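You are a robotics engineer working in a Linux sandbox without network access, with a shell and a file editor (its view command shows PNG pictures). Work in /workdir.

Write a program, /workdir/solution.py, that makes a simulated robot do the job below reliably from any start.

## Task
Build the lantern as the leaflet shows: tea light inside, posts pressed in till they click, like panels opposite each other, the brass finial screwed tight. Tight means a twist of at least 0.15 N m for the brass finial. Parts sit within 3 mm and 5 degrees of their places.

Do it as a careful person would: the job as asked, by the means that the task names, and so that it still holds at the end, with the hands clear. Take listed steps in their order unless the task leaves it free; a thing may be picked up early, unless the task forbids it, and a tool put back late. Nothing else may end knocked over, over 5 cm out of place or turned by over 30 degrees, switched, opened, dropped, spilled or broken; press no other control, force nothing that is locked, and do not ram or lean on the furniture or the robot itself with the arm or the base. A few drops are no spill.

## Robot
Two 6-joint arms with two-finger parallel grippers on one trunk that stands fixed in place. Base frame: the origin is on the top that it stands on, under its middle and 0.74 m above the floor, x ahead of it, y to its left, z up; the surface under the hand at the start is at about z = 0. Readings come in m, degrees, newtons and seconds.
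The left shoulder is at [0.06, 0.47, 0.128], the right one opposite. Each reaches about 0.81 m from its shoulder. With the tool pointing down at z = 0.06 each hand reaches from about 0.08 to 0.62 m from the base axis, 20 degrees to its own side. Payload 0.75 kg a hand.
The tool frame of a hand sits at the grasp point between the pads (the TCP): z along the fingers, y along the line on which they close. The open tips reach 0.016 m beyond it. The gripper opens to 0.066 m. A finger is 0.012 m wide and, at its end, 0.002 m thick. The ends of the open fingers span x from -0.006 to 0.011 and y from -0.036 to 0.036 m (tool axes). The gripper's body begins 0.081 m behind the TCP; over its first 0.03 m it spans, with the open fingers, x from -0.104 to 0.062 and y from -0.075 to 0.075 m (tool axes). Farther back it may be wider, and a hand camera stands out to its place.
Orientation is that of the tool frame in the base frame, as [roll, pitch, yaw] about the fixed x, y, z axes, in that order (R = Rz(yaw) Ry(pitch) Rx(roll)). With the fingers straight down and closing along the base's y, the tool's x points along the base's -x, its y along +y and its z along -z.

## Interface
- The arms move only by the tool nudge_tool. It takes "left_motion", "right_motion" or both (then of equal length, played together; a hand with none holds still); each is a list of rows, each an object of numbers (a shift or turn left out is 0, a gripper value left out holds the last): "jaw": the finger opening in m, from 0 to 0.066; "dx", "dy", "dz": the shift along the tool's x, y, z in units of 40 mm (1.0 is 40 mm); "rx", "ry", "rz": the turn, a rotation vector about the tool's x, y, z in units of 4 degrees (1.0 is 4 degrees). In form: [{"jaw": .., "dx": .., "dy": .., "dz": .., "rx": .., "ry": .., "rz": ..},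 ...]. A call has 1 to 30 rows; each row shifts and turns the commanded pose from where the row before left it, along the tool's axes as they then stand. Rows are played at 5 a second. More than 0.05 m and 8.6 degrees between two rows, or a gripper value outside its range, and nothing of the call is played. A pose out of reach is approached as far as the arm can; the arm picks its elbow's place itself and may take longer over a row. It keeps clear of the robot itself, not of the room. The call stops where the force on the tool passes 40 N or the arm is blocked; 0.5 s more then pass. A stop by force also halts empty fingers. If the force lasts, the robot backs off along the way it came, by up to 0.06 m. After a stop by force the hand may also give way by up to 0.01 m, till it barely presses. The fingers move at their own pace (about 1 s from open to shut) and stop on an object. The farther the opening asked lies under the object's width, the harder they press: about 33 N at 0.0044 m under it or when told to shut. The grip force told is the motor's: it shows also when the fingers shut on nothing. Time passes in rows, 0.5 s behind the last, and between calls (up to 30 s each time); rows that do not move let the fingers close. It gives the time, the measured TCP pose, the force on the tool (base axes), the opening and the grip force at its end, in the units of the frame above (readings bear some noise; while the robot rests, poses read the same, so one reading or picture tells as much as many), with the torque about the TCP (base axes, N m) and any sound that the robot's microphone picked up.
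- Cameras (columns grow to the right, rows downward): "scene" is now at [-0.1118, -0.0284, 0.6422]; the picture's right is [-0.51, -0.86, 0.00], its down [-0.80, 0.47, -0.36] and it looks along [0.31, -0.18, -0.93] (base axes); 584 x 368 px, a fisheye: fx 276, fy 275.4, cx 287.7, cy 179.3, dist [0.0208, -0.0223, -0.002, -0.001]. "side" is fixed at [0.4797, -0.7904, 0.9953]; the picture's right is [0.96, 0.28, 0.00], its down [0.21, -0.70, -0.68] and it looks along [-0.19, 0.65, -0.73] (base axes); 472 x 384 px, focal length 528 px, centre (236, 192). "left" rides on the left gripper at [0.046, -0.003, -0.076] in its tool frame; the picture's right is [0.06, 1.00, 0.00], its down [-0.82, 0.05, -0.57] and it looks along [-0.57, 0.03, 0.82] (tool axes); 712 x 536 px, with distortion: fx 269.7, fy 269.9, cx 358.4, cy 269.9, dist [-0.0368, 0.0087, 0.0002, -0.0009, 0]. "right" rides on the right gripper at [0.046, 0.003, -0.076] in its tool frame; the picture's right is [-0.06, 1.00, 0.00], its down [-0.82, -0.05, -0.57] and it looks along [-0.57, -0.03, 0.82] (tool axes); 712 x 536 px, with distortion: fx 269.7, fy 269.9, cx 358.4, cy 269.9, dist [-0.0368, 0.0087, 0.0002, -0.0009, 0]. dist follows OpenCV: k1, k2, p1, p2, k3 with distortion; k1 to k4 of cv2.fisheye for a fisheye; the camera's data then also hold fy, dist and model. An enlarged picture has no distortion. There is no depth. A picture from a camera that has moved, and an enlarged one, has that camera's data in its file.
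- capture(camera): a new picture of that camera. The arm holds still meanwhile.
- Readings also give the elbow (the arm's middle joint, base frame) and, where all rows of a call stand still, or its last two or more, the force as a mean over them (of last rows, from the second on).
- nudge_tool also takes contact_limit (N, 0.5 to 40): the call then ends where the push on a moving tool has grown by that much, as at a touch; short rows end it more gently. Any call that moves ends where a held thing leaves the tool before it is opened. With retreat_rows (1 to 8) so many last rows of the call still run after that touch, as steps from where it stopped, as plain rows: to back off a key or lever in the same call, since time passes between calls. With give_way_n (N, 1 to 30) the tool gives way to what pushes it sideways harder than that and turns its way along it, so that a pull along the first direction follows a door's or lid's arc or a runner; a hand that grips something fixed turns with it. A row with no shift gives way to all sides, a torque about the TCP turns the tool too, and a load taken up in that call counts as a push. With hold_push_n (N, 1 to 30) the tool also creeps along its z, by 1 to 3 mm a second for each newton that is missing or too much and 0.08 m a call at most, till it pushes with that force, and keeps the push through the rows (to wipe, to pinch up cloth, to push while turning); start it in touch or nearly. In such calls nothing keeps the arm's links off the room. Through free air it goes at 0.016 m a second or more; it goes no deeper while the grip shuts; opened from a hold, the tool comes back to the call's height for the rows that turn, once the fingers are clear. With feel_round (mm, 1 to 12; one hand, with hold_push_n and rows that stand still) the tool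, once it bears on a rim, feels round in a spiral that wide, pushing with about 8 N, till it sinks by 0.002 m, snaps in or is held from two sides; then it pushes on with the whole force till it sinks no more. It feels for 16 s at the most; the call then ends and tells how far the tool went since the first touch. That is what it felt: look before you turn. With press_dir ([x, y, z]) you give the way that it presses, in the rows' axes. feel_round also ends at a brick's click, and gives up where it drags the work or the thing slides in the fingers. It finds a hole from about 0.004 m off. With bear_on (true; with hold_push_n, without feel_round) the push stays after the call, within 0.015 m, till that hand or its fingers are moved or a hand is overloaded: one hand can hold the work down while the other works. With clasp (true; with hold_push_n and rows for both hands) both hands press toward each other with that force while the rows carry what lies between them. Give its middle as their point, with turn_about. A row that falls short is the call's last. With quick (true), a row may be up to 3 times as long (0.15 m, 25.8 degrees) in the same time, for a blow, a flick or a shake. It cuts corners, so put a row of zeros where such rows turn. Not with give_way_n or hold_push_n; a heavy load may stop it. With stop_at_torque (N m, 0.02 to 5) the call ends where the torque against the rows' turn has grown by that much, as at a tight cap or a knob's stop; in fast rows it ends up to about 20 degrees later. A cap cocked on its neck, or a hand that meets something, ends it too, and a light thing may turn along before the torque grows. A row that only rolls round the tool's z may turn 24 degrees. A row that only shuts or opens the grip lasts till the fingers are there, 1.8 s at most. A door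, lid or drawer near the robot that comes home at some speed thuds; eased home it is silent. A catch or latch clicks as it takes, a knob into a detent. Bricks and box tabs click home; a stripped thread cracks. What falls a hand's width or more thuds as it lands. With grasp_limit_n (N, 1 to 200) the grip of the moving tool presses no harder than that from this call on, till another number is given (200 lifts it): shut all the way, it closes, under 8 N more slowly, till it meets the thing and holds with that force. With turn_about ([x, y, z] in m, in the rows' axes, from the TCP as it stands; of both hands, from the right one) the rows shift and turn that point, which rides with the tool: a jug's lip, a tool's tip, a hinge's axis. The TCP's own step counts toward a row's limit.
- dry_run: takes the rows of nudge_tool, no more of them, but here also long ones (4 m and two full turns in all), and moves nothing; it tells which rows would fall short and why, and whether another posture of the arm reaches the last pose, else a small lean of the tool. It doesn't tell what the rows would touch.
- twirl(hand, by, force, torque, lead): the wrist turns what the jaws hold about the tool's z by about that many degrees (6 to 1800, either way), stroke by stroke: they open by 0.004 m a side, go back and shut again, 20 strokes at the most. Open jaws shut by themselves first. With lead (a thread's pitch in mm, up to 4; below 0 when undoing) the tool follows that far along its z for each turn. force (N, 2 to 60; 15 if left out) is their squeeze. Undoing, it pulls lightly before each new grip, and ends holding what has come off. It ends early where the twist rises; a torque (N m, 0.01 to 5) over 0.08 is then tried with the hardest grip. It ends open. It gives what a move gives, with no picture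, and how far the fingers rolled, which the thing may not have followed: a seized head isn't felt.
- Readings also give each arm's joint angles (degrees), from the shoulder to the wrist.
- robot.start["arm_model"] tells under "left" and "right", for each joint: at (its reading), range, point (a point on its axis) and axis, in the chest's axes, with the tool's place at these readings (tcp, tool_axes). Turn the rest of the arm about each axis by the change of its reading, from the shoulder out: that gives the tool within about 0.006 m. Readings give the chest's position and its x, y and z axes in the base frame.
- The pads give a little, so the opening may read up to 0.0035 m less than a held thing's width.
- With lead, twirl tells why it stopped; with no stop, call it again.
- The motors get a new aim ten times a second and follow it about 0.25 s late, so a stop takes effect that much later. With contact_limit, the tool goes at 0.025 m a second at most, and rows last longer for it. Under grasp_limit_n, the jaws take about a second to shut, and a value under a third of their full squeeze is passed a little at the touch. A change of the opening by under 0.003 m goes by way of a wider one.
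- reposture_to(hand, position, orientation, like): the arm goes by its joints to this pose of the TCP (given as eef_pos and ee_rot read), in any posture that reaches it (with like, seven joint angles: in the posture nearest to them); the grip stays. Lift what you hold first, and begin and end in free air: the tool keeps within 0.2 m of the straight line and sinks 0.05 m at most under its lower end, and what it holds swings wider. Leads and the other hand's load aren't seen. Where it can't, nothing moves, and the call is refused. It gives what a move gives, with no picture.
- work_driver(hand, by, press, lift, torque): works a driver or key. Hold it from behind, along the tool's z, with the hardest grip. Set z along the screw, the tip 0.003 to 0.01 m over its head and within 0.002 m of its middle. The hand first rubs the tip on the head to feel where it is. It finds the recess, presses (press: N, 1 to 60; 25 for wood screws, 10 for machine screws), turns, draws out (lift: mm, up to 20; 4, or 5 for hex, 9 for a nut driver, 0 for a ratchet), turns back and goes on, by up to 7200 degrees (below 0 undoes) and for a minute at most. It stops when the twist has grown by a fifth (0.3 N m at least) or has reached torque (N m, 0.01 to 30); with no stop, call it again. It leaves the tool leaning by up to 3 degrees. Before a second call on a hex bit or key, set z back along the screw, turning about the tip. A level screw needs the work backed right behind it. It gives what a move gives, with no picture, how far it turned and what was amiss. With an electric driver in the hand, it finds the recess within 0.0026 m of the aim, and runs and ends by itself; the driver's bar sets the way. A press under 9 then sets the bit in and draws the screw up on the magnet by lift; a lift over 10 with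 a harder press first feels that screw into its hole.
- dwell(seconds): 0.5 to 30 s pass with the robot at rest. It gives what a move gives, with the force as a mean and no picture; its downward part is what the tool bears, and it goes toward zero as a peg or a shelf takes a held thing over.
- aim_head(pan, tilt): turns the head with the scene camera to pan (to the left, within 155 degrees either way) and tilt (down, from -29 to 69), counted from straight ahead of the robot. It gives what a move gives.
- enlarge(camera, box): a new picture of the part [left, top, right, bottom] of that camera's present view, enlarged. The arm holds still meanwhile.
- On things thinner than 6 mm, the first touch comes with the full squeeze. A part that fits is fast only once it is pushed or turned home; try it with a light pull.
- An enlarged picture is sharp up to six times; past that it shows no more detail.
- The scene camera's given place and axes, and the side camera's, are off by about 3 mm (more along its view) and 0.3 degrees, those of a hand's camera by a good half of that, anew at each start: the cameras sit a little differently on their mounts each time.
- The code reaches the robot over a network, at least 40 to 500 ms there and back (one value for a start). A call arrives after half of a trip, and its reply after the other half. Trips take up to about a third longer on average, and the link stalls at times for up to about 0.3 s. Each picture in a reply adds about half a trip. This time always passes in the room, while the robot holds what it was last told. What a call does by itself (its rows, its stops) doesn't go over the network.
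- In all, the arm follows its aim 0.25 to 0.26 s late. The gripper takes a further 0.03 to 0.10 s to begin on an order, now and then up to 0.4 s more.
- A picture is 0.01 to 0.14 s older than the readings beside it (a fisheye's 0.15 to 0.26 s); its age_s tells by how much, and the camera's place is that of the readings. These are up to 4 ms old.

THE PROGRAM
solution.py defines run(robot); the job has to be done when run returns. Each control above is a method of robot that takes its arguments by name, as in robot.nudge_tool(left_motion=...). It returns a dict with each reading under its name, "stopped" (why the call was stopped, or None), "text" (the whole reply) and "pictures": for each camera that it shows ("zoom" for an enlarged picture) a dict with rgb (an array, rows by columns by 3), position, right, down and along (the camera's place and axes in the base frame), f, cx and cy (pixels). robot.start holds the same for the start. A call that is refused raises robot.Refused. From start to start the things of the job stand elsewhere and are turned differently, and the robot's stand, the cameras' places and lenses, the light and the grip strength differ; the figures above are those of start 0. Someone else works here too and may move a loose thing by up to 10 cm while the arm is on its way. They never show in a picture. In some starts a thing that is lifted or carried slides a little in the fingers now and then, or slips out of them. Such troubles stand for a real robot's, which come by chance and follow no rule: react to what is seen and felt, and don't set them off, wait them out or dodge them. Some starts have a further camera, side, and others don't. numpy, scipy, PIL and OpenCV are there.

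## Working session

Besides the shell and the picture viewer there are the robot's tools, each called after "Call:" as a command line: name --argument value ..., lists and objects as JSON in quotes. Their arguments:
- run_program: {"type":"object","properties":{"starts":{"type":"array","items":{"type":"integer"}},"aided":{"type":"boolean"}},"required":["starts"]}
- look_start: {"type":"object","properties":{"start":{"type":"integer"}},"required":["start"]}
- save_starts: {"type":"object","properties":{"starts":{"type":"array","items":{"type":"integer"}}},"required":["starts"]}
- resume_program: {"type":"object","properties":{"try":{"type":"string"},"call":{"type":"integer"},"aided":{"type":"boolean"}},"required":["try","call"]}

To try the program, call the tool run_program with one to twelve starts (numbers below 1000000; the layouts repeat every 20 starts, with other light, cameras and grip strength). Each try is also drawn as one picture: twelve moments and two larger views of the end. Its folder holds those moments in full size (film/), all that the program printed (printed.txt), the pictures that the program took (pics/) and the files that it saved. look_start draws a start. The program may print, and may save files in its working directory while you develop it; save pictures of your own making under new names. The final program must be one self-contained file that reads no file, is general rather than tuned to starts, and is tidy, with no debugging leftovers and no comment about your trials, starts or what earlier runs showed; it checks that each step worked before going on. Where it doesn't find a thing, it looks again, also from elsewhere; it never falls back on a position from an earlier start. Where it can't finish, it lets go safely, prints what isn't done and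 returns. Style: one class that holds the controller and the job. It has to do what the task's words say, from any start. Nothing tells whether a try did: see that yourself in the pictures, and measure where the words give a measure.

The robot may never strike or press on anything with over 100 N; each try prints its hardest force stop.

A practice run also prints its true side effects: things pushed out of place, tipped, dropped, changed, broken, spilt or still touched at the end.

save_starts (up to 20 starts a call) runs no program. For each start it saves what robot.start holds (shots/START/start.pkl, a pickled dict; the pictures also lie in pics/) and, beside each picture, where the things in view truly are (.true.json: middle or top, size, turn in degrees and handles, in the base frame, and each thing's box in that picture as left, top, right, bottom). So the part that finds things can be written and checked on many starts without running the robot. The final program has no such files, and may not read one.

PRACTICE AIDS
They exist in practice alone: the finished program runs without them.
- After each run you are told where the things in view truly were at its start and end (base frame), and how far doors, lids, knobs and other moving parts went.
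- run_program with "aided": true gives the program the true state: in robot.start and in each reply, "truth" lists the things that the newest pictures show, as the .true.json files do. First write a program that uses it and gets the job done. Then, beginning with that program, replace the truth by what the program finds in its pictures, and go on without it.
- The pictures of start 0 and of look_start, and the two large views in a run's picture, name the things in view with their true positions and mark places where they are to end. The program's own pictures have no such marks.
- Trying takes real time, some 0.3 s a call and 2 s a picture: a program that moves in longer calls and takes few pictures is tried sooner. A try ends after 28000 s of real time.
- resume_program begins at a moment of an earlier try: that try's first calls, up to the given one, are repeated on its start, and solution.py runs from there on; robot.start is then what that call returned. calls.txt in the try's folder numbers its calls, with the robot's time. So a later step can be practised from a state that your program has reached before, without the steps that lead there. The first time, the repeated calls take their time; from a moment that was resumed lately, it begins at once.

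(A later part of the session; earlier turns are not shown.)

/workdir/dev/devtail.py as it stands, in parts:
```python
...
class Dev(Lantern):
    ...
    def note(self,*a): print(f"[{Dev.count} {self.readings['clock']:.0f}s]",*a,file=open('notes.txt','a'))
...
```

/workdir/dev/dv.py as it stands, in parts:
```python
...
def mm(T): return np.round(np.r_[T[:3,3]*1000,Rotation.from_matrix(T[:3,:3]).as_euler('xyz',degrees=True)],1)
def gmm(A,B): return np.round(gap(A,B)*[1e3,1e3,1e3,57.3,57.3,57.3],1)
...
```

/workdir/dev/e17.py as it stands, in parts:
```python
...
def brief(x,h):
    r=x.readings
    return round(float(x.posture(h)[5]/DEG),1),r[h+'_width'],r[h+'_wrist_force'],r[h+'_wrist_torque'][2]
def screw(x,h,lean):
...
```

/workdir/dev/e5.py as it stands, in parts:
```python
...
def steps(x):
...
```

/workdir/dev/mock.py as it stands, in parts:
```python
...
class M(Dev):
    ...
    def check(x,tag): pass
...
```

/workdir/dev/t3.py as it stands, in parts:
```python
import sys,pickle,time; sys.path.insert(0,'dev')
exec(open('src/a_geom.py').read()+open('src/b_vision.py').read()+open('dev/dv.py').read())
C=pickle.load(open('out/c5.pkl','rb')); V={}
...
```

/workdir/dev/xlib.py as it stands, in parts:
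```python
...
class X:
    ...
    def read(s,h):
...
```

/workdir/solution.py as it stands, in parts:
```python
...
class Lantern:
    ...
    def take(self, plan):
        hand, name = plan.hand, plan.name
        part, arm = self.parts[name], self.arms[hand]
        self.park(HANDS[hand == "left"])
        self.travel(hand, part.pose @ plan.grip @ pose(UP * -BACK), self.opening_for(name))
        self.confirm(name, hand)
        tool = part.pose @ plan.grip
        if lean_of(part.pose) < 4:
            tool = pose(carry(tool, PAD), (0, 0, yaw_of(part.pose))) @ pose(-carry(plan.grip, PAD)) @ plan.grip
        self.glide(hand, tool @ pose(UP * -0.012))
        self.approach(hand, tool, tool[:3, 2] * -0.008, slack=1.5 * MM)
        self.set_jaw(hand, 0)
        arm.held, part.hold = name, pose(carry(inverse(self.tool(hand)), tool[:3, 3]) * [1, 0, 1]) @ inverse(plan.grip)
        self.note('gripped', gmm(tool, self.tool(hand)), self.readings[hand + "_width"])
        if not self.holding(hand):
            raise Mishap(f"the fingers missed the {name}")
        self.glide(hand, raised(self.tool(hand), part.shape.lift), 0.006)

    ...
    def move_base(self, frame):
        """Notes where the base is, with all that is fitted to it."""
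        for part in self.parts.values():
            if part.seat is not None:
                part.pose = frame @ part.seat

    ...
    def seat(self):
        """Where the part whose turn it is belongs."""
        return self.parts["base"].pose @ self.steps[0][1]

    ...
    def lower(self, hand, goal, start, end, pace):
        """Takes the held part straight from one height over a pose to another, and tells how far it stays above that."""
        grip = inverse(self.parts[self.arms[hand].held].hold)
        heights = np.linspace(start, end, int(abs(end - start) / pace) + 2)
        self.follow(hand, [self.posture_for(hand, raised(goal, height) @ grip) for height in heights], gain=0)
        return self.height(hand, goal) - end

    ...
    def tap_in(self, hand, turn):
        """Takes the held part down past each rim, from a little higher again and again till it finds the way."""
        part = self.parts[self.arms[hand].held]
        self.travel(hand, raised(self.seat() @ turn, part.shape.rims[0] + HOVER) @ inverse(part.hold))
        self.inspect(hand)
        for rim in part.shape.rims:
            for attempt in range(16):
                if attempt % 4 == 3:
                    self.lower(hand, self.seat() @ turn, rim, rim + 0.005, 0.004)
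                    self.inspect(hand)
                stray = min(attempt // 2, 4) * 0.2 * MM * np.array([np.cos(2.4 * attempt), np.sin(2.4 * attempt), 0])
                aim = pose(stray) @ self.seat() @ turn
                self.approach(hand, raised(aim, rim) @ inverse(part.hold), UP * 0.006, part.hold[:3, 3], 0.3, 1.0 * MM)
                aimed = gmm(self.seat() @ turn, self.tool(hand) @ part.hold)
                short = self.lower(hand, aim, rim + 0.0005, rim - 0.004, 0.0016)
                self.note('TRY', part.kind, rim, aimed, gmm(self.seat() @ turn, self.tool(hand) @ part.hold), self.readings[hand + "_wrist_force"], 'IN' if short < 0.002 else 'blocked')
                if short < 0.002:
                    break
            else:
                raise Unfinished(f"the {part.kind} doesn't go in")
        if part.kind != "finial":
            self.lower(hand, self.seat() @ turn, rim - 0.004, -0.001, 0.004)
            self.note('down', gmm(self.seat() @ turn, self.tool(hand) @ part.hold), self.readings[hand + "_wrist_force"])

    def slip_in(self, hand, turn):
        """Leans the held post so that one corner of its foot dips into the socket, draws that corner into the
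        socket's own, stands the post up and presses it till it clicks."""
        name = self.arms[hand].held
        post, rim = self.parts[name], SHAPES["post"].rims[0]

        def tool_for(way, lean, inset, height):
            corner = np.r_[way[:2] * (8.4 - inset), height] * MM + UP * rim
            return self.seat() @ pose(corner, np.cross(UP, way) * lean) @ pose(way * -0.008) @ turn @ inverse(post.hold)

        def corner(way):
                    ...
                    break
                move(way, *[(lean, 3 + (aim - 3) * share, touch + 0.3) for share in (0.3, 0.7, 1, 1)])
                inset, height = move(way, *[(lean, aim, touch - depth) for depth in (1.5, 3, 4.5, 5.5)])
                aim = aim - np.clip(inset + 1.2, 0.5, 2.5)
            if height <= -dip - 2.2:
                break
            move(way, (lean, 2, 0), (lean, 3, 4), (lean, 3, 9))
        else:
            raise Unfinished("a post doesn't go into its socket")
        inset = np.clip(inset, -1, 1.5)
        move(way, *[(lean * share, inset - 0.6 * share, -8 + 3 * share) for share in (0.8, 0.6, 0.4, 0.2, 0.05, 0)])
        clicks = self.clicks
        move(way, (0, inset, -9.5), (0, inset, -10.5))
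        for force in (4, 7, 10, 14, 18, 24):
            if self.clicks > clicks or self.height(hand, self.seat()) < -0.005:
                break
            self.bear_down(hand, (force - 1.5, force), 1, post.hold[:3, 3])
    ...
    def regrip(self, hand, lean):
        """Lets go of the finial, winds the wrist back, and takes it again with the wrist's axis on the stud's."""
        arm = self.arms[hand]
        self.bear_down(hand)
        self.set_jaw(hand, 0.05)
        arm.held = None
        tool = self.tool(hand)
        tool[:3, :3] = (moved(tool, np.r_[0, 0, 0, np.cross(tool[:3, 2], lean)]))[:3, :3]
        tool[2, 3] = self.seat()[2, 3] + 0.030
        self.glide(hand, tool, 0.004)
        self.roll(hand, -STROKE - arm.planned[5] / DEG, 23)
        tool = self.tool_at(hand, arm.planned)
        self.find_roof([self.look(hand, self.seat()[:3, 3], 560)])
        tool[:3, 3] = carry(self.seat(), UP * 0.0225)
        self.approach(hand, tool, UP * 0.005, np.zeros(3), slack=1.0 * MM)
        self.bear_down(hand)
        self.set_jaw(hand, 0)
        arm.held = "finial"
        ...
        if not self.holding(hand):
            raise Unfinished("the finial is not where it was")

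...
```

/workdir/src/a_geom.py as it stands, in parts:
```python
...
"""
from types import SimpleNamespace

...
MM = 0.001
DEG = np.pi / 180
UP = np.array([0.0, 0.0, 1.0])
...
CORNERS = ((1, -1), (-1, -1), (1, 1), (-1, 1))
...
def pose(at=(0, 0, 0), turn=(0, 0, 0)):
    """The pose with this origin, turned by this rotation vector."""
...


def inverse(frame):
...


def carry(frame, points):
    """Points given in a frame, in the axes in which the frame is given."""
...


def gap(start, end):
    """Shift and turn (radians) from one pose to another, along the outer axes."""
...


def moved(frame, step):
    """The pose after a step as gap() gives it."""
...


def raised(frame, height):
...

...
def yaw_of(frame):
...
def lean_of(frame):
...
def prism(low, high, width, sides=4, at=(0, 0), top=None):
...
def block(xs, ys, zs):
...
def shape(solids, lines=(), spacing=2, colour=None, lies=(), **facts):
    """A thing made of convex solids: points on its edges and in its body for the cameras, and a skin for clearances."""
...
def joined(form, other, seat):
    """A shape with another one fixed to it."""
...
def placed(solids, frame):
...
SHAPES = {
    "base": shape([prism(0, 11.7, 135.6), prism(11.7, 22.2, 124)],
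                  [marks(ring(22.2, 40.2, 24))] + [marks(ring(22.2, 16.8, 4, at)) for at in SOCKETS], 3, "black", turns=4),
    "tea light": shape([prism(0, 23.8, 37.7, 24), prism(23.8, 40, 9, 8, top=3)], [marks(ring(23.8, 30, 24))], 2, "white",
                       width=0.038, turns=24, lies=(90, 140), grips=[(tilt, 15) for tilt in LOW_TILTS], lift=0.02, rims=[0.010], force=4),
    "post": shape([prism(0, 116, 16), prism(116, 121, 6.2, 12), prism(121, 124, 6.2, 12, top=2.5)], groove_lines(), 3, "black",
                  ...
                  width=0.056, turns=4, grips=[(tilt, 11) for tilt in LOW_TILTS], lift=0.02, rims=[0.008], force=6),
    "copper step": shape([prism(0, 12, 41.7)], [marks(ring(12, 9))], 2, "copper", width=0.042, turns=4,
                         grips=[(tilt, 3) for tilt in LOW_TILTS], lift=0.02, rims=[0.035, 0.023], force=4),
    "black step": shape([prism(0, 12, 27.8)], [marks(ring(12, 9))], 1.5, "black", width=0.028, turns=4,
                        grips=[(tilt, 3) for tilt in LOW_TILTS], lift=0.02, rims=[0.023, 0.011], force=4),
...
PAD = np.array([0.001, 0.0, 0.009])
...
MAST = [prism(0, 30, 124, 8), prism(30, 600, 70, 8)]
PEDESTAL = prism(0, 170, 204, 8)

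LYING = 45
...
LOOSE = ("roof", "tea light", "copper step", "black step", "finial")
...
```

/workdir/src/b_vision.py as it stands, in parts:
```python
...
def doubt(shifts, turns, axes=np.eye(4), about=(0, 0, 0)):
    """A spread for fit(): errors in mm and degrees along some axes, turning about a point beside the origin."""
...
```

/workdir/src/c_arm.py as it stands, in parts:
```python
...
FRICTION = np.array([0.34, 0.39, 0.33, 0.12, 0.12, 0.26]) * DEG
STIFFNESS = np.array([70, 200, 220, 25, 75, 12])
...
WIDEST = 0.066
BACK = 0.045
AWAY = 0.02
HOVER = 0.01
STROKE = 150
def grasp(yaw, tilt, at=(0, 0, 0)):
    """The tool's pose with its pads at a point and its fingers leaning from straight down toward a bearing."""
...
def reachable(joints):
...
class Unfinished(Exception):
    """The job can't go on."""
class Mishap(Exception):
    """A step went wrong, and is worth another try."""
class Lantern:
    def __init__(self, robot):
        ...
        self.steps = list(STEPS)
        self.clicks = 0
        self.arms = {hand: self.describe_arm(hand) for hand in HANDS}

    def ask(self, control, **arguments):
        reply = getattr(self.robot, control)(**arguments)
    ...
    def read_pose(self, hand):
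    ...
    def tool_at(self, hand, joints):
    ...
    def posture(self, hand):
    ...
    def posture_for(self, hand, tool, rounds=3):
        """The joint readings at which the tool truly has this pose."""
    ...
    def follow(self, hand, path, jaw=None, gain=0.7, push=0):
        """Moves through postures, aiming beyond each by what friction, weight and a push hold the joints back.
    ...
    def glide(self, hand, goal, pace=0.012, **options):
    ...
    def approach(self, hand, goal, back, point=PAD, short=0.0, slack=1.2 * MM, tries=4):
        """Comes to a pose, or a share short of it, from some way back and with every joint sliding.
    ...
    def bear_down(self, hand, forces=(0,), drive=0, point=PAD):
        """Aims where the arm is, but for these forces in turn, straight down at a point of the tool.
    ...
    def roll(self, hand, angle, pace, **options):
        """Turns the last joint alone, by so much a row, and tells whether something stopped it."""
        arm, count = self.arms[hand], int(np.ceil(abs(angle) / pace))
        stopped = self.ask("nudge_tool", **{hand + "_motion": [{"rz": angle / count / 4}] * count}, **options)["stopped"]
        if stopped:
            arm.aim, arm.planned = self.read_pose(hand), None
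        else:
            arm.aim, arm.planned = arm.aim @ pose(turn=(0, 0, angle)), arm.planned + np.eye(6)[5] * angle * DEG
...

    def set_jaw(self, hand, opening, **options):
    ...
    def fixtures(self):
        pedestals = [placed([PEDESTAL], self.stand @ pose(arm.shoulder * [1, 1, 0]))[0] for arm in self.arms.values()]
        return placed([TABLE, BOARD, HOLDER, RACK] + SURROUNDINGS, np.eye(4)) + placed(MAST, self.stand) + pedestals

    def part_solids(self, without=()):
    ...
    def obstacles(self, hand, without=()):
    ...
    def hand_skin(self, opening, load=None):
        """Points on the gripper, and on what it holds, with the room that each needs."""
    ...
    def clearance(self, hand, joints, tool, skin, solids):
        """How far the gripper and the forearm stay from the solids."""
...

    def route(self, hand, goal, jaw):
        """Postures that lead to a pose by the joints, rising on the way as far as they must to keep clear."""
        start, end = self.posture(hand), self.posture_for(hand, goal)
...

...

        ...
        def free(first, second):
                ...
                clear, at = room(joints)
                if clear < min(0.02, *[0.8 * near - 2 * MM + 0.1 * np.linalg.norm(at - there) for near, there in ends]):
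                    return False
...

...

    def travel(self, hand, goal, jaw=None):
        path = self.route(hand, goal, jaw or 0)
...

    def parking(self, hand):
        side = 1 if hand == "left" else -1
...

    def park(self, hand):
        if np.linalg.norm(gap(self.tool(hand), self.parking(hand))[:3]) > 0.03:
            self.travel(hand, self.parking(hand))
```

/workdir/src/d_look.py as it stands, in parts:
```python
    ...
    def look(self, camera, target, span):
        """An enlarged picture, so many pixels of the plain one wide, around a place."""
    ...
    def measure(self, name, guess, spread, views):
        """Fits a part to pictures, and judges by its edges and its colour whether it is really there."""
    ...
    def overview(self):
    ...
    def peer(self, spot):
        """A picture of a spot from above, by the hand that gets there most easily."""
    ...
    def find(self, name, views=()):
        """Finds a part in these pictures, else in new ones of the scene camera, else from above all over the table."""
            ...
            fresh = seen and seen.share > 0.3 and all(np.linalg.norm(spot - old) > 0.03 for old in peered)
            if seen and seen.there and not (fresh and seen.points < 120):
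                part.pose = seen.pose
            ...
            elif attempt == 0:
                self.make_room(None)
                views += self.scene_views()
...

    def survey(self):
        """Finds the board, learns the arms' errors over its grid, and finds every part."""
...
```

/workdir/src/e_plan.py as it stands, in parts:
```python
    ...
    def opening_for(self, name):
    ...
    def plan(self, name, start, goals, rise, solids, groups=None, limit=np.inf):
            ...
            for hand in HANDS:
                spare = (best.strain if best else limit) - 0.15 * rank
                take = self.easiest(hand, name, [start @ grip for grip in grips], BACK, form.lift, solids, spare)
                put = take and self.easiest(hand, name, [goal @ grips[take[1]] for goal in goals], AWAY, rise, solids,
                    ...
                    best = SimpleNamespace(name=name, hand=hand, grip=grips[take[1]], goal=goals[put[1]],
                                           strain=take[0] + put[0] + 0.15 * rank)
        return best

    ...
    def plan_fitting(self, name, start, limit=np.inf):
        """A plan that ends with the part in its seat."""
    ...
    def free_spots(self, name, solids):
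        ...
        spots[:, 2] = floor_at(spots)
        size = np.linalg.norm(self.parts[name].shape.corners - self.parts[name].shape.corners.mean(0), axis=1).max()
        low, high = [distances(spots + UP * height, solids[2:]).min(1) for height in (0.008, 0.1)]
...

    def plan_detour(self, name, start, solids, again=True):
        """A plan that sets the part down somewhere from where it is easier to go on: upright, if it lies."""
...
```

```bash
cd /workdir; python3 - <<'E'
s=open('src/a_geom.py').read()
s=s.replace("PEDESTAL = prism(0, 170, 204, 8)","PEDESTAL = [prism(0, 170, 204, 8), block((-230, 0), (-75, 75), (0, 90))]")
open('src/a_geom.py','w').write(s)

s=open('src/c_arm.py').read()
s=s.replace("pedestals = [placed([PEDESTAL], self.stand @ pose(arm.shoulder * [1, 1, 0]))[0] for arm in self.arms.values()]",
 "pedestals = [solid for arm in self.arms.values() for solid in placed(PEDESTAL, self.stand @ pose(arm.shoulder * [1, 1, 0]))]")
s=s.replace('''    def route(self, hand, goal, jaw):
        """Postures that lead to a pose by the joints, rising on the way as far as they must to keep clear."""''','''    def route(self, hand, goal, jaw, care):
        """Postures that lead to a pose by the joints, rising on the way as far as they must to keep clear.

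        The room that is wanted grows with the distance from both ends, and with the care (0 to 1).
        """''')
s=s.replace('''                if clear < min(0.02, *[0.8 * near - 2 * MM + 0.1 * np.linalg.norm(at - there) for near, there in ends]):''',
'''                if clear < min(0.005 + 0.015 * care, *[0.8 * near - 2 * MM + 0.1 * care * np.linalg.norm(at - there)
                                                       for near, there in ends]):''')
a=s.index('    def travel('); b=s.index('    def parking(')
s=s[:a]+'''    def travel(self, hand, goal, jaw=None, direct=False):
        for care in (1, 0.4, 0.1):
            path = self.route(hand, goal, jaw or 0, care)
            if path:
                return self.follow(hand, path, jaw)
        if direct:
            raise Mishap(f"the {hand} arm finds no clear way")
        self.travel(hand, self.stand @ pose(UP * 0.06) @ inverse(self.stand) @ self.parking(hand), direct=True)
        return self.travel(hand, goal, jaw, True)

'''+s[b:]
s=s.replace("self.travel(hand, self.stand @ pose(UP * 0.06) @ inverse(self.stand) @ self.parking(hand), direct=True)","self.travel(hand, raised(self.parking(hand), 0.06), direct=True)")
a=s.index('    def park(')
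s=s[:a]+'''    def park(self, hand):
        if np.linalg.norm(gap(self.tool(hand), self.parking(hand))[:3]) > 0.03:
            self.travel(hand, self.parking(hand))

    def make_room(self, hand=None):
        for other in HANDS:
            if other != hand:
                self.park(other)
'''
s=s.replace('''        stopped = self.ask("nudge_tool", **{hand + "_motion": [{"rz": angle / count / 4}] * count}, **options)["stopped"]
        if stopped:
            arm.aim, arm.planned = self.read_pose(hand), None
''','''        stopped = self.ask("nudge_tool", **{hand + "_motion": [{"rz": angle / count / 4}] * count}, **options)["stopped"]
        if stopped:
            arm.aim, arm.planned = self.read_pose(hand), self.posture(hand)
''')
s=s.replace("        self.clicks = 0\n","        self.clicks = 0\n        self.plan_in_hand = None\n        self.setbacks = Counter()\n")
open('src/c_arm.py','w').write(s)
s=open('src/a_geom.py').read()
s=s.replace("from types import","from collections import Counter\nfrom types import")
open('src/a_geom.py','w').write(s)

s=open('src/d_look.py').read()
s=s.replace("not (fresh and seen.points < 120)","not (fresh and (seen.points < 200 or lean_of(seen.pose) > LYING))")
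s=s.replace("self.make_room(None)","self.make_room()")
s+='''
    def keep_track(self):
        """Looks whether the loose parts are still where they were, and finds those that aren't."""
        view = self.overview()
        for name in LOOSE:
            part = self.parts[name]
            if part.seat is None:
                seen = self.measure(name, part.pose, doubt((1, 1, 0.3), (0.3, 0.3, 1)), [view])
                if seen.share < 0.25 or (name == "roof" and seen.points > 100 and not seen.there):
                    self.find(name)
'''
open('src/d_look.py','w').write(s)

s=open('src/e_plan.py').read()
s=s.replace('''                spare = (best.strain if best else limit) - 0.15 * rank
''','''                option = (name, hand, rank)
                extra = 0.15 * rank + self.setbacks[option]
                spare = (best.strain if best else limit) - extra
''')
s=s.replace("strain=take[0] + put[0] + 0.15 * rank)","strain=take[0] + put[0] + extra, option=option)")
s=s.replace("self.parts[name].shape.corners - self.parts[name].shape.corners.mean(0)","self.parts[name].shape.corners - self.parts[name].shape.middle")
open('src/e_plan.py','w').write(s)
E
cat > src/f_job.py <<'E'

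    # ------------------------------------------------------------------------ taking and setting down

    def holding(self, hand):
        width = self.parts[self.arms[hand].held].shape.width
        return max(width - 0.004, 0.0006) < self.readings[hand + "_width"] < width + 0.004

    def take(self, plan):
        hand, name = plan.hand, plan.name
        part, arm, self.plan_in_hand = self.parts[name], self.arms[hand], plan
        self.note('PLAN', name, hand, mm(part.pose @ plan.grip), round(plan.strain, 1))
        self.make_room(hand)
        self.travel(hand, part.pose @ plan.grip @ pose(UP * -BACK), self.opening_for(name))
        self.confirm(name, hand)
        tool = part.pose @ plan.grip
        if lean_of(part.pose) < 4:
            tool = pose(carry(tool, PAD), (0, 0, yaw_of(part.pose))) @ pose(-carry(plan.grip, PAD)) @ plan.grip
        self.glide(hand, tool @ pose(UP * -0.012))
        self.approach(hand, tool, tool[:3, 2] * -0.008, slack=1.5 * MM)
        self.set_jaw(hand, 0)
        arm.held, part.hold = name, pose(carry(inverse(self.tool(hand)), tool[:3, 3]) * [1, 0, 1]) @ inverse(plan.grip)
        self.note('gripped', gmm(tool, self.tool(hand)), self.readings[hand + "_width"])
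        if not self.holding(hand):
            raise Mishap(f"the fingers missed the {name}")
        self.glide(hand, raised(self.tool(hand), part.shape.lift), 0.006)

    def confirm(self, name, hand):
        """Measures a part again from close by, and finds it anew if it is gone."""
        part = self.parts[name]
        middle = carry(part.pose, part.shape.corners.mean(0))
        views = [self.look(hand, middle, 420)]
        spread = doubt((1, 1, 0.3), (1, 1, 1.5)) if part.shape.lift > 0.03 else doubt((3, 3, 0.5), (1, 1, 5))
        seen = self.measure(name, part.pose, spread, views)
        if not seen.there:
            views.append(self.look("scene", middle, 110))
            seen = self.measure(name, part.pose, spread, views)
        shift, part.pose = gap(part.pose, seen.pose), seen.pose
        if not seen.there:
            self.find(name)
        if not seen.there or np.linalg.norm(shift[:3]) > 0.005 or np.linalg.norm(shift[3:5]) > 6 * DEG:
            self.plan_in_hand = None
            raise Mishap(f"the {name} has moved")

    def move_base(self, frame):
        """Notes where the base is, with all that is fitted to it."""
        for part in self.parts.values():
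            if part.seat is not None:
                part.pose = frame @ part.seat

    def measure_hold(self, hand, views):
        """Measures how the held part sits in the fingers, in which it may have slid."""
        name, tool = self.arms[hand].held, self.tool(hand)
        part = self.parts[name]
        guess = tool @ part.hold
        pivot = carry(tool, PAD) - guess[:3, 3]
        seen = self.measure(name, guess, doubt((2, 1, 2), (1.5, 3, 1.5), tool, pivot), views)
        if seen.match < 0.3:
            wider = [self.measure(name, guess, doubt((size, 1, size), (1.5, 1.6 * size, 2), tool, pivot), views) for size in (4, 8)]
            seen = max([seen] + wider, key=lambda each: each.match + 0.015 * (each is seen))
        part.pose, part.hold = seen.pose, inverse(tool) @ seen.pose

    def measure_lantern(self, views):
        """Measures where the seats are: by the base, or by the roof once that is on."""
        name = "base" if self.parts["roof"].seat is None else "roof"
        part = self.parts[name]
        for size in (1.5, 4):
            seen = self.measure(name, part.pose, doubt((size, size, 0.3 if name == "roof" else 0.1), (0.07, 0.07, size)), views)
            if seen.there:
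                self.move_base(seen.pose @ inverse(part.seat))
                return True
        return False

    def inspect(self, hand):
        """Measures the held part and its seat in the same pictures."""
        if not self.holding(hand):
            raise Mishap(f"the {self.arms[hand].held} has slipped")
        foot = (self.tool(hand) @ self.parts[self.arms[hand].held].hold)[:3, 3]
        views = [self.look(hand, foot, 440), self.look("scene", foot * [0.5, 0.5, 1] + UP * 0.02, 110)]
        self.measure_hold(hand, views)
        self.measure_lantern(views)

    def seat(self):
        """Where the part whose turn it is belongs."""
        return self.parts["base"].pose @ self.steps[0][1]

    def height(self, hand, goal):
        return (self.tool(hand) @ self.parts[self.arms[hand].held].hold - goal)[2, 3]

    def lower(self, hand, goal, start, end, pace):
        """Takes the held part straight from one height over a pose to another, and tells how far it stays above that."""
        grip = inverse(self.parts[self.arms[hand].held].hold)
        heights = np.linspace(start, end, int(abs(end - start) / pace) + 2)
        self.follow(hand, [self.posture_for(hand, raised(goal, height) @ grip) for height in heights], gain=0)
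        return self.height(hand, goal) - end

    def let_go(self, hand):
        name = self.arms[hand].held
        self.parts[name].pose = self.tool(hand) @ self.parts[name].hold
        self.bear_down(hand)
        self.set_jaw(hand, self.opening_for(name))
        self.draw_back(hand)

    def draw_back(self, hand):
        self.arms[hand].held = None
        tool, skin, solids = self.tool(hand), self.hand_skin(self.readings[hand + "_width"]), self.obstacles(hand)
        back = AWAY
        for farther in (0.035, 0.05):
            end = tool @ pose(UP * -farther)
            joints = self.posture_for(hand, end)
            if not reachable(joints) or self.clearance(hand, joints, end, skin, solids) < 0.001:
                break
            back = farther
        self.glide(hand, tool @ pose(UP * -back), 0.008)

    def set_down(self, hand, goal):
        """Puts the held part on a free place, and finds how it has come to rest."""
        name = self.arms[hand].held
        part = self.parts[name]
        self.travel(hand, raised(goal, 2 * HOVER) @ inverse(part.hold))
        self.measure_hold(hand, [self.look(hand, goal[:3, 3], 440), self.look("scene", goal[:3, 3], 110)])
        self.approach(hand, raised(goal, 0.003) @ inverse(part.hold), UP * 0.008, part.hold[:3, 3], slack=2 * MM)
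        self.lower(hand, goal, 0.002, -0.001, 0.002)
        self.let_go(hand)
        self.plan_in_hand = None
        self.find(name, [self.look(hand, goal[:3, 3], 480), self.look("scene", goal[:3, 3], 110)])

    def shift(self, name):
        """Moves a part to where it is easier to go on, if there is such a place."""
        plan = self.plan_detour(name, self.parts[name].pose, self.fixtures() + self.part_solids([name]))
        if plan:
            plan.detour = True
            self.take(plan)
            self.set_down(plan.hand, plan.goal)
        return plan is not None

    # ------------------------------------------------------------------------ fitting

    def tap_in(self, hand, turn):
        """Takes the held part down past each rim, from a little higher again and again till it finds the way."""
        part = self.parts[self.arms[hand].held]
        self.travel(hand, raised(self.seat() @ turn, part.shape.rims[0] + HOVER) @ inverse(part.hold))
        self.inspect(hand)
        for rim in part.shape.rims:
            for attempt in range(12):
                if attempt % 3 == 2:
                    self.lower(hand, self.seat() @ turn, rim, rim + 0.005, 0.004)
                    self.inspect(hand)
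                stray = min(attempt // 2, 5) * 0.25 * MM * np.array([np.cos(2.4 * attempt), np.sin(2.4 * attempt), 0])
                aim = pose(stray) @ self.seat() @ turn
                self.approach(hand, raised(aim, rim) @ inverse(part.hold), UP * 0.006, part.hold[:3, 3], 0.3, 1.0 * MM)
                aimed = gmm(self.seat() @ turn, self.tool(hand) @ part.hold)
                short = self.lower(hand, aim, rim + 0.0005, rim - 0.004, 0.0016)
                self.note('TRY', part.kind, rim, aimed, gmm(self.seat() @ turn, self.tool(hand) @ part.hold), self.readings[hand + "_wrist_force"], 'IN' if short < 0.002 else 'blocked')
                if short < 0.002:
                    break
            else:
                raise Mishap(f"the {part.kind} doesn't go in")
        if part.kind != "finial":
            self.lower(hand, self.seat() @ turn, rim - 0.004, -0.001, 0.004)
            self.note('down', gmm(self.seat() @ turn, self.tool(hand) @ part.hold), self.readings[hand + "_wrist_force"])

    def leanings(self, hand, tool_for, leans):
        """The diagonals toward which the held part can lean over its seat, each with its lean, the best first."""
        name = self.arms[hand].held
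        skin, solids = self.hand_skin(self.readings[hand + "_width"]), self.fixtures() + self.part_solids([name])
        options = [(self.strain(hand, tool_for(way, lean), 0.004, 0.022, skin, solids) - lean, way, lean)
                   for way in np.c_[CORNERS, np.zeros(4)] for lean in leans]
        return [option[1:] for option in sorted(options, key=lambda option: option[0]) if option[0] < np.inf]

    def tip_on(self, hand, turn):
        """Leans the held step so far that the stud, bearing on the top of its hole, brings the hole's bottom
        right over the square stem; then takes it down and levels it."""
        step = self.parts[self.arms[hand].held]
        stud, stem = np.array(step.shape.rims) / MM

        def tool_for(way, lean, offset=0, height=stud):
            foot = np.r_[way[:2] * offset, height] * MM
            return self.seat() @ pose(foot, np.cross(UP, way) * lean) @ turn @ inverse(step.hold)

        def move(way, *stations):
            self.follow(hand, [self.posture_for(hand, tool_for(way, *station)) for station in stations], gain=0)
            foot = (inverse(self.seat()) @ self.tool(hand) @ step.hold)[:3, 3] / MM
            self.note('  move', np.round(np.hstack(stations[-1]), 1), '->', np.round(way[:2] * foot[:2], 1), round(foot[2], 1), self.readings[hand + "_wrist_force"])
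            return way[:2] * foot[:2], foot[2]

        for way, lean in self.leanings(hand, tool_for, (6.5, 5))[:4]:
            self.travel(hand, tool_for(way, lean, 0, stud + 10))
            self.inspect(hand)
            for stray in np.array([(-0.3, -0.3), (0.7, -0.9), (-0.9, 0.7), (-1.2, -1.2)]):
                self.approach(hand, tool_for(way, lean, stray, stud + 0.5), UP * 0.006, step.hold[:3, 3], 0.3, 1.0 * MM)
                offset, height = move(way, *[(lean, stray, stud - depth) for depth in (0, 1.5, 3, 4.5)])
                if height < stud - 2.5:
                    break
            else:
                move(way, (lean, 0, stud + 4), (lean, 0, stud + 10))
                continue
            for push in (1.6, 2.6, 0.8, 3.4):
                move(way, *[(lean, push * share, stem + rise) for share, rise in ((0.3, 5), (0.7, 3.5), (1, 2.5), (1, 2))])
                offset, height = move(way, *[(lean, push, stem - depth) for depth in (0, 1.5, 3, 4.5, 5)])
                if height < stem - 2.3:
                    offset = np.clip(offset - 0.4, -1.5, 1.5)
                    move(way, *[(lean * share, offset, stem - 6 + 2 * share) for share in (0.7, 0.4, 0.15, 0)])
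                    move(way, *[(0, offset, height) for height in np.linspace(stem - 7, -1, int(stem / 3))])
                    return
            move(way, *[(lean, 0, height) for height in np.linspace(stem + 2, stud + 10, 7)])
        raise Mishap(f"the {step.kind} doesn't go on")

    def slip_in(self, hand, turn):
        """Leans the held post so that one corner of its foot dips into the socket, draws that corner into the
        socket's own, stands the post up and presses it till it clicks."""
        post, rim = self.parts[self.arms[hand].held], SHAPES["post"].rims[0]

        def tool_for(way, lean, inset=3, height=-3):
            corner = np.r_[way[:2] * (8.4 - inset), height] * MM + UP * rim
            return self.seat() @ pose(corner, np.cross(UP, way) * lean) @ pose(way * -0.008) @ turn @ inverse(post.hold)

        def move(way, *stations):
            self.follow(hand, [self.posture_for(hand, tool_for(way, *station)) for station in stations], gain=0)
            corner = (carry(inverse(self.seat()) @ self.tool(hand) @ post.hold @ inverse(turn), way * 0.008) - UP * rim) / MM
            self.note('  move', np.round(np.hstack(stations[-1]), 1), '->', np.round(8.4 - way[:2] * corner[:2], 1), round(corner[2], 1), self.readings[hand + "_wrist_force"])
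            return 8.4 - way[:2] * corner[:2], corner[2]

        def dive(way, lean, sink):
            """Where the corner is once it has gone down the socket's corner; None if it hasn't."""
            dip, aim = 13.8 * np.tan(lean * DEG), np.full(2, -1.5)
            self.approach(hand, tool_for(way, lean, 3, 1), UP * 0.006, post.hold[:3, 3], 0.2, 1.5 * MM)
            inset, height = move(way, *[(lean, 3, height) for height in np.linspace(0, -dip - 2, 4)])
            for _ in range(4):
                if -dip - 2.2 < height < -0.3 * dip:
                    inset, height = move(way, *[(lean, 3 + (aim - 3) * share, -dip - sink) for share in (0.3, 0.7, 1, 1)])
                if -dip - 2.2 < height < -0.3 * dip:
                    inset, height = move(way, *[(lean, aim, -dip - depth) for depth in (2, 3.5, 5, 6)])
                aim = aim - np.clip(inset + 1.2, 0.5, 2.5)
            if height <= -dip - 2.2:
                return np.clip(inset, -1, 1.5)
            move(way, (lean, 2, 0), (lean, 3, 4), (lean, 3, 9))
            return None

        for way, lean in self.leanings(hand, tool_for, (8, 5.5, 3))[:3]:
            self.travel(hand, tool_for(way, lean, 3, 9))
            for sink in (0.5, 1.5):
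                self.inspect(hand)
                inset = dive(way, lean, sink)
                if inset is not None:
                    clicks = self.clicks
                    move(way, *[(lean * share, inset - 0.6 * share, -8 + 3 * share) for share in (0.8, 0.6, 0.4, 0.2, 0.05, 0)])
                    move(way, (0, inset, -9.5), (0, inset, -10.5))
                    return self.press_post(hand, clicks)
        raise Mishap("a post doesn't go into its socket")

    def press_post(self, hand, clicks):
        for force in (4, 7, 10, 14, 18, 24):
            if self.clicks > clicks or self.height(hand, self.seat()) < -0.005:
                break
            self.bear_down(hand, (force - 1.5, force), 1, self.parts[self.arms[hand].held].hold[:3, 3])
            self.note('pressed', force, round(self.height(hand, self.seat()) / MM, 1), self.readings[hand + "_wrist_force"])

    def press_roof(self, spot, opening, most):
        """Presses straight down on a spot of the roof's plate with the fingertips, till all posts have clicked.

        The force rises and falls in small steps, each from where the arm then is, so that it never bears sideways.
        """
        roof, skin, solids = self.parts["roof"], self.hand_skin(opening), self.fixtures() + self.part_solids()
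        options = [(self.strain(hand, roof.pose @ grip, 0.01, 0.02, skin, solids) + tilt / 10, hand, grip)
                   for hand in HANDS for tilt in (0, 10, 25) for yaw in range(0, 360, 90)
                   for grip in [grasp(yaw, tilt, np.r_[spot, 18.1 + 0.1 * tilt] * MM)]]
        strain, hand, grip = min(options, key=lambda option: option[0])
        self.note('PRESS', spot, hand, mm(roof.pose @ grip), round(strain, 1), self.clicks)
        if strain == np.inf:
            return
        self.make_room(hand)
        self.travel(hand, raised(roof.pose @ grip, 0.018), opening)
        self.measure_lantern([self.look(hand, roof.pose[:3, 3], 560), self.look("scene", roof.pose[:3, 3], 110)])
        tool = roof.pose @ grip
        self.approach(hand, raised(tool, 0.002), UP * 0.006, slack=2 * MM)
        for _ in range(8):
            height = self.tool(hand)[2, 3]
            self.bear_down(hand, (2.5, 2.5), 1)
            self.note(' sink', gmm(tool, self.tool(hand)), self.readings[hand + "_wrist_force"], self.clicks)
            if height - self.tool(hand)[2, 3] < 0.5 * MM and self.tool(hand)[2, 3] < tool[2, 3] - 1.5 * MM:
                break
        force = 3
        while self.clicks < len(CORNERS) and force < most and self.tool(hand)[2, 3] > tool[2, 3] - 0.014:
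            force += 3
            self.bear_down(hand, (force - 1.5, force), 1)
            self.note(' press', force, gmm(tool, self.tool(hand)), self.readings[hand + "_wrist_force"], self.clicks)
        for force in np.arange(force - 1, -3, -3):
            self.bear_down(hand, (force + 1.5, force), -1)
            self.note(' ease', force, gmm(tool, self.tool(hand)), self.readings[hand + "_wrist_force"], self.clicks)
        self.bear_down(hand, (-3, -6, -10), -1)
        self.glide(hand, raised(tool, 0.018), 0.004)
        self.note(' lift', gmm(tool, self.tool(hand)), self.readings[hand + "_wrist_force"], self.clicks)

    def click_posts(self):
        """Presses on the roof till all posts that were knocked loose have clicked home again."""
        middle = [((0, 0), WIDEST, 33)] * 2
        for spot, opening, most in (middle + [((46 * x, 46 * y), 0, 12) for x, y in CORNERS]) * 3 + middle:
            if self.clicks < len(CORNERS):
                self.press_roof(spot, opening, most)

    def regrip(self, hand, axis):
        """Lets go of the finial, winds the wrist back, and takes it again with the wrist's axis on the stud's."""
        arm = self.arms[hand]
        self.bear_down(hand)
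        self.set_jaw(hand, 0.05)
        arm.held = None
        tool = moved(self.tool(hand), np.r_[0, 0, 0, np.cross(self.tool(hand)[:3, 2], axis)])
        tool[2, 3] = self.seat()[2, 3] + 0.030
        self.glide(hand, tool, 0.004)
        self.roll(hand, -STROKE - arm.planned[5] / DEG, 23)
        tool = self.tool_at(hand, arm.planned)
        self.measure_lantern([self.look(hand, self.seat()[:3, 3], 560)])
        tool[:3, 3] = carry(self.seat(), UP * 0.0225)
        self.approach(hand, tool, UP * 0.005, np.zeros(3), slack=1.0 * MM)
        self.bear_down(hand)
        self.set_jaw(hand, 0)
        arm.held = "finial"
        self.note('grip', gmm(tool, self.tool(hand)), self.readings[hand + "_width"])
        if not self.holding(hand):
            raise Mishap("the finial is not where it was")

    def tighten(self, hand):
        """Turns on by small steps and tells whether the wrist comes to lag as it does under the wanted twist."""
        arm = self.arms[hand]
        self.bear_down(hand, (7, 10))
        for _ in range(25):
            lag = self.joints(hand, arm.aim)[5] - self.posture(hand)[5]
            twist = (lag - FRICTION[5]) * STIFFNESS[5]
            self.note('twist', round(twist, 2), round(self.posture(hand)[5] / DEG, 1), self.readings[hand + "_wrist_torque"], self.tr())
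            if twist > TWIST:
                return True
            if arm.planned[5] > (STROKE + 14) * DEG:
                break
            self.roll(hand, np.clip((TWIST + 0.1 - twist) / STIFFNESS[5] / DEG, 0.5, 1.5), 1.5)
        return False

    def screw(self, hand, axis):
        """Screws the finial down stroke by stroke, slowly once it may meet its seat, and tightens it."""
        arm, angle = self.arms[hand], 0
        while angle < 3600:
            self.regrip(hand, axis)
            while arm.planned[5] < (STROKE - 3) * DEG:
                self.bear_down(hand, (4,))
                pace, start = 8 if angle < 1400 else 2.5, arm.planned[5] / DEG
                stopped = self.roll(hand, min(STROKE - start, 29 * pace, 100), pace, stop_at_torque=0.2)
                angle += max(arm.planned[5] / DEG - start, 10)
                self.note('turn', int(angle), gmm(self.seat(), self.tool(hand))[:3], self.readings[hand + "_width"], self.readings[hand + "_wrist_force"], self.readings[hand + "_wrist_torque"], self.tr())
                if stopped and self.tighten(hand):
                    return
        raise Unfinished("the finial doesn't get tight")

    # ------------------------------------------------------------------------ the job

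    def fetch(self):
        """Takes a part for the next step; if none can be had as things lie, moves it or a neighbour instead."""
        self.keep_track()
        names = [name for name, part in self.parts.items() if part.kind == self.steps[0][0] and part.seat is None]
        plan = None
        for name in names:
            plan = self.plan_fitting(name, self.parts[name].pose, plan.strain if plan else np.inf) or plan
        if plan:
            return self.take(plan)
        others = [name for name in LOOSE if self.parts[name].seat is None and name not in names]
        others.sort(key=lambda name: min(np.linalg.norm(self.parts[name].pose[:2, 3] - frame[:2, 3])
                                         for frame in (self.parts[names[0]].pose, self.seat())))
        self.setbacks["shifts"] += 1
        if self.setbacks["shifts"] > 8 or not any(self.shift(name) for name in names + others[:2]):
            raise Unfinished(f"the {self.steps[0][0]} can't be gripped")
        return None

    def seated(self, name, hand):
        """Looks whether a part sits in the next seat; if so, that step is done."""
        part, (kind, seat), base = self.parts[name], self.steps[0], self.parts["base"]
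        middle = carry(self.seat(), part.shape.corners.mean(0))
        views = [self.look(hand, middle, 520), self.look("scene", middle, 110)]
        part.pose = self.seat()
        self.measure_lantern(views)
        seen = self.measure(name, self.seat(), doubt((1, 1, 2), (1, 1, 2)), views)
        miss = gap(self.seat(), seen.pose)
        self.note('SEATED', name, gmm(self.seat(), seen.pose), seen.there)
        if not seen.there or np.linalg.norm(miss[:3]) > 0.005 or np.linalg.norm(miss[3:5]) > 5 * DEG:
            return False
        self.steps.pop(0)
        part.seat, part.pose = seat, self.parts["base"].pose @ seat
        if kind == "post":
            base.shape = joined(base.shape, self.parts.pop(name).shape, seat)
        self.check(str(len(self.steps)))
        return True

    def find_again(self, name):
        """Finds a part that may have stuck over its seat, or else has fallen."""
        part = self.parts[name]
        if part.kind == self.steps[0][0]:
            views = [self.look("scene", self.seat()[:3, 3], 110), *self.peer(self.seat()[:3, 3])]
            seen = max([self.measure(name, raised(self.seat(), height), doubt((2, 2, 3), (3, 3, 5)), views)
                        for height in (0.002, 0.007, *part.shape.rims)], key=lambda each: each.match)
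            if seen.there:
                part.pose = seen.pose
                return
        self.find(name)

    def fit_next(self):
        if self.plan_in_hand is None:
            self.fetch()
        plan = self.plan_in_hand
        if plan is None:
            return
        if plan.detour:
            self.set_down(plan.hand, plan.goal)
            return
        kind = self.steps[0][0]
        turn = inverse(self.seat()) @ plan.goal
        turn[:3, 3] = 0
        {"post": self.slip_in, "copper step": self.tip_on, "black step": self.tip_on}.get(kind, self.tap_in)(plan.hand, turn)
        if kind == "finial":
            self.screw(plan.hand, (plan.goal @ plan.grip)[:3, 2])
        self.let_go(plan.hand)
        self.plan_in_hand = None
        if not self.seated(plan.name, plan.hand):
            self.find_again(plan.name)
            raise Mishap(f"the {kind} doesn't sit in its place")

    def recover(self):
        """After a mishap: lifts the part that is still held, or finds the one that is lost."""
        plan = self.plan_in_hand
        if plan is None:
            return
        hand, part = plan.hand, self.parts[plan.name]
        self.setbacks[plan.option] += 1
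        if self.arms[hand].held and self.holding(hand):
            above = self.height(hand, self.seat()) if not plan.detour else 1
            self.glide(hand, raised(self.tool(hand), np.clip(part.shape.rims[0] + HOVER - above, 0.005, 0.13)), 0.005)
            if self.setbacks[plan.option] >= 2 and not plan.detour:
                self.plan_in_hand = self.plan_rest(plan) or plan
            return
        self.plan_in_hand = None
        if self.arms[hand].held:
            part.pose = self.tool(hand) @ part.hold
            self.set_jaw(hand, self.opening_for(plan.name))
            self.draw_back(hand)
        if plan.detour or part.kind == "finial" or not self.seated(plan.name, hand):
            self.find_again(plan.name)

    def clear_the_way(self):
        """Moves a part that would be hard to get at beside the built lantern, while it still can."""
        for name in LOOSE:
            frame = self.parts[name].pose
            if name != "tea light" and np.hypot(*frame[:2, 3]) < 0.2 and not self.plan_fitting(name, frame, 2.8):
                self.shift(name)

    def persist(self, action):
        """Does something, and again after each mishap."""
        while True:
            try:
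                if self.setbacks["pending"]:
                    self.recover()
                    self.setbacks["pending"] = 0
                return action()
            except Mishap as mishap:
                self.note('MISHAP', mishap)
                self.setbacks["pending"] = 1
                self.setbacks["mishaps"] += 1
                if self.setbacks["mishaps"] > 16:
                    raise Unfinished(str(mishap)) from mishap

    def build(self):
        try:
            self.survey()
            self.persist(self.clear_the_way)
            while self.steps:
                self.persist(self.fit_next)
            self.persist(self.click_posts)
            if self.clicks < len(CORNERS):
                print("Not done: a post is not clicked home.")
        except (Unfinished, Mishap, self.robot.Refused) as trouble:
            print(f"Stopped: {trouble}. Not done: {', '.join(kind for kind, _ in self.steps) or 'pressing the posts home'}.")
        self.finish()

    def finish(self):
        """Puts down what is still held and takes both hands clear."""
        for hand in HANDS:
            try:
                if self.arms[hand].held:
                    plan = self.holding(hand) and self.plan_rest(self.plan_in_hand)
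                    if plan:
                        self.set_down(hand, plan.goal)
                    else:
                        self.let_go(hand)
                self.park(hand)
            except (Unfinished, Mishap, self.robot.Refused) as trouble:
                print(f"The {hand} hand is not parked: {trouble}.")
E
cat src/e_plan.py | sed -n 88,130p
```

```text
        for lean, most in ((0, 3), (1.5, 3), (3, 4), (4.5, limit)):
            axes = [unit(np.cross(seat[:3, 3] - carry(self.stand, arm.shoulder), UP)) for arm in self.arms.values()]
            goals = [goal for axis in axes for goal in turned(moved(seat, np.r_[0, 0, 0, axis * lean * DEG]), 6)]
            plan = self.plan(name, start, goals, rise, solids, self.grips(name, start)[:1], most)
            if plan:
                return plan
        return None

    def free_spots(self, name, solids):
        """Level places with room around them that both arms reach, the best first."""
        spots = np.array([(x, y, 0) for x in np.arange(-0.2, 0.17, 0.02) for y in np.arange(-0.26, 0.27, 0.02)])
        spots[:, 2] = floor_at(spots)
        size = np.linalg.norm(self.parts[name].shape.corners - self.parts[name].shape.middle, axis=1).max()
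        low, high = [distances(spots + UP * height, solids[2:]).min(1) for height in (0.008, 0.1)]
        reach = np.max([np.linalg.norm(spots - carry(self.stand, arm.shoulder), axis=1) for arm in self.arms.values()], 0)
        level = abs(distances(spots, [BOARD_SIDES])[:, 0]) > size + 0.004
        merit = np.minimum(low - size, 0.04) + np.minimum(high, 0.1) - 0.4 * np.maximum(reach, 0.55)
        merit[~level | (low < size + 0.012)] = -np.inf
        chosen = []
        while len(chosen) < 6 and merit.max() > -np.inf:
            chosen.append(spots[merit.argmax()])
            merit[np.linalg.norm(spots - chosen[-1], axis=1) < 0.06] = -np.inf
        return chosen

    def plan_detour(self, name, start, solids, again=True):
        """A plan that sets the part down somewhere from where it is easier to go on: upright, if it lies."""
        part, lean = self.parts[name], lean_of(start)
        leans = [0] if lean < LYING else [lean] if part.kind == "post" else [max(0, lean - 94), *[lean] * again]
        spots = self.free_spots(name, solids + self.site(name)[0][2:])
        for lean, spot in [(lean, spot) for lean in leans for spot in spots]:
            goals = [resting(part.shape, spot, yaw, lean) for yaw in range(0, 360, 30)]
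            for _ in range(1 if lean < LYING else 6):
                plan = self.plan(name, start, goals, HOVER, solids)
                if not plan:
                    break
                after = plan.goal if lean > LYING else resting(part.shape, spot, yaw_of(plan.goal), 0)
                if self.plan_fitting(name, after, 4) or (lean > LYING and again and self.plan_detour(name, after, solids, False)):
                    return plan
                goals = [goal for goal in goals if abs(gap(goal, plan.goal)).max() > 0.6]
        return None
```

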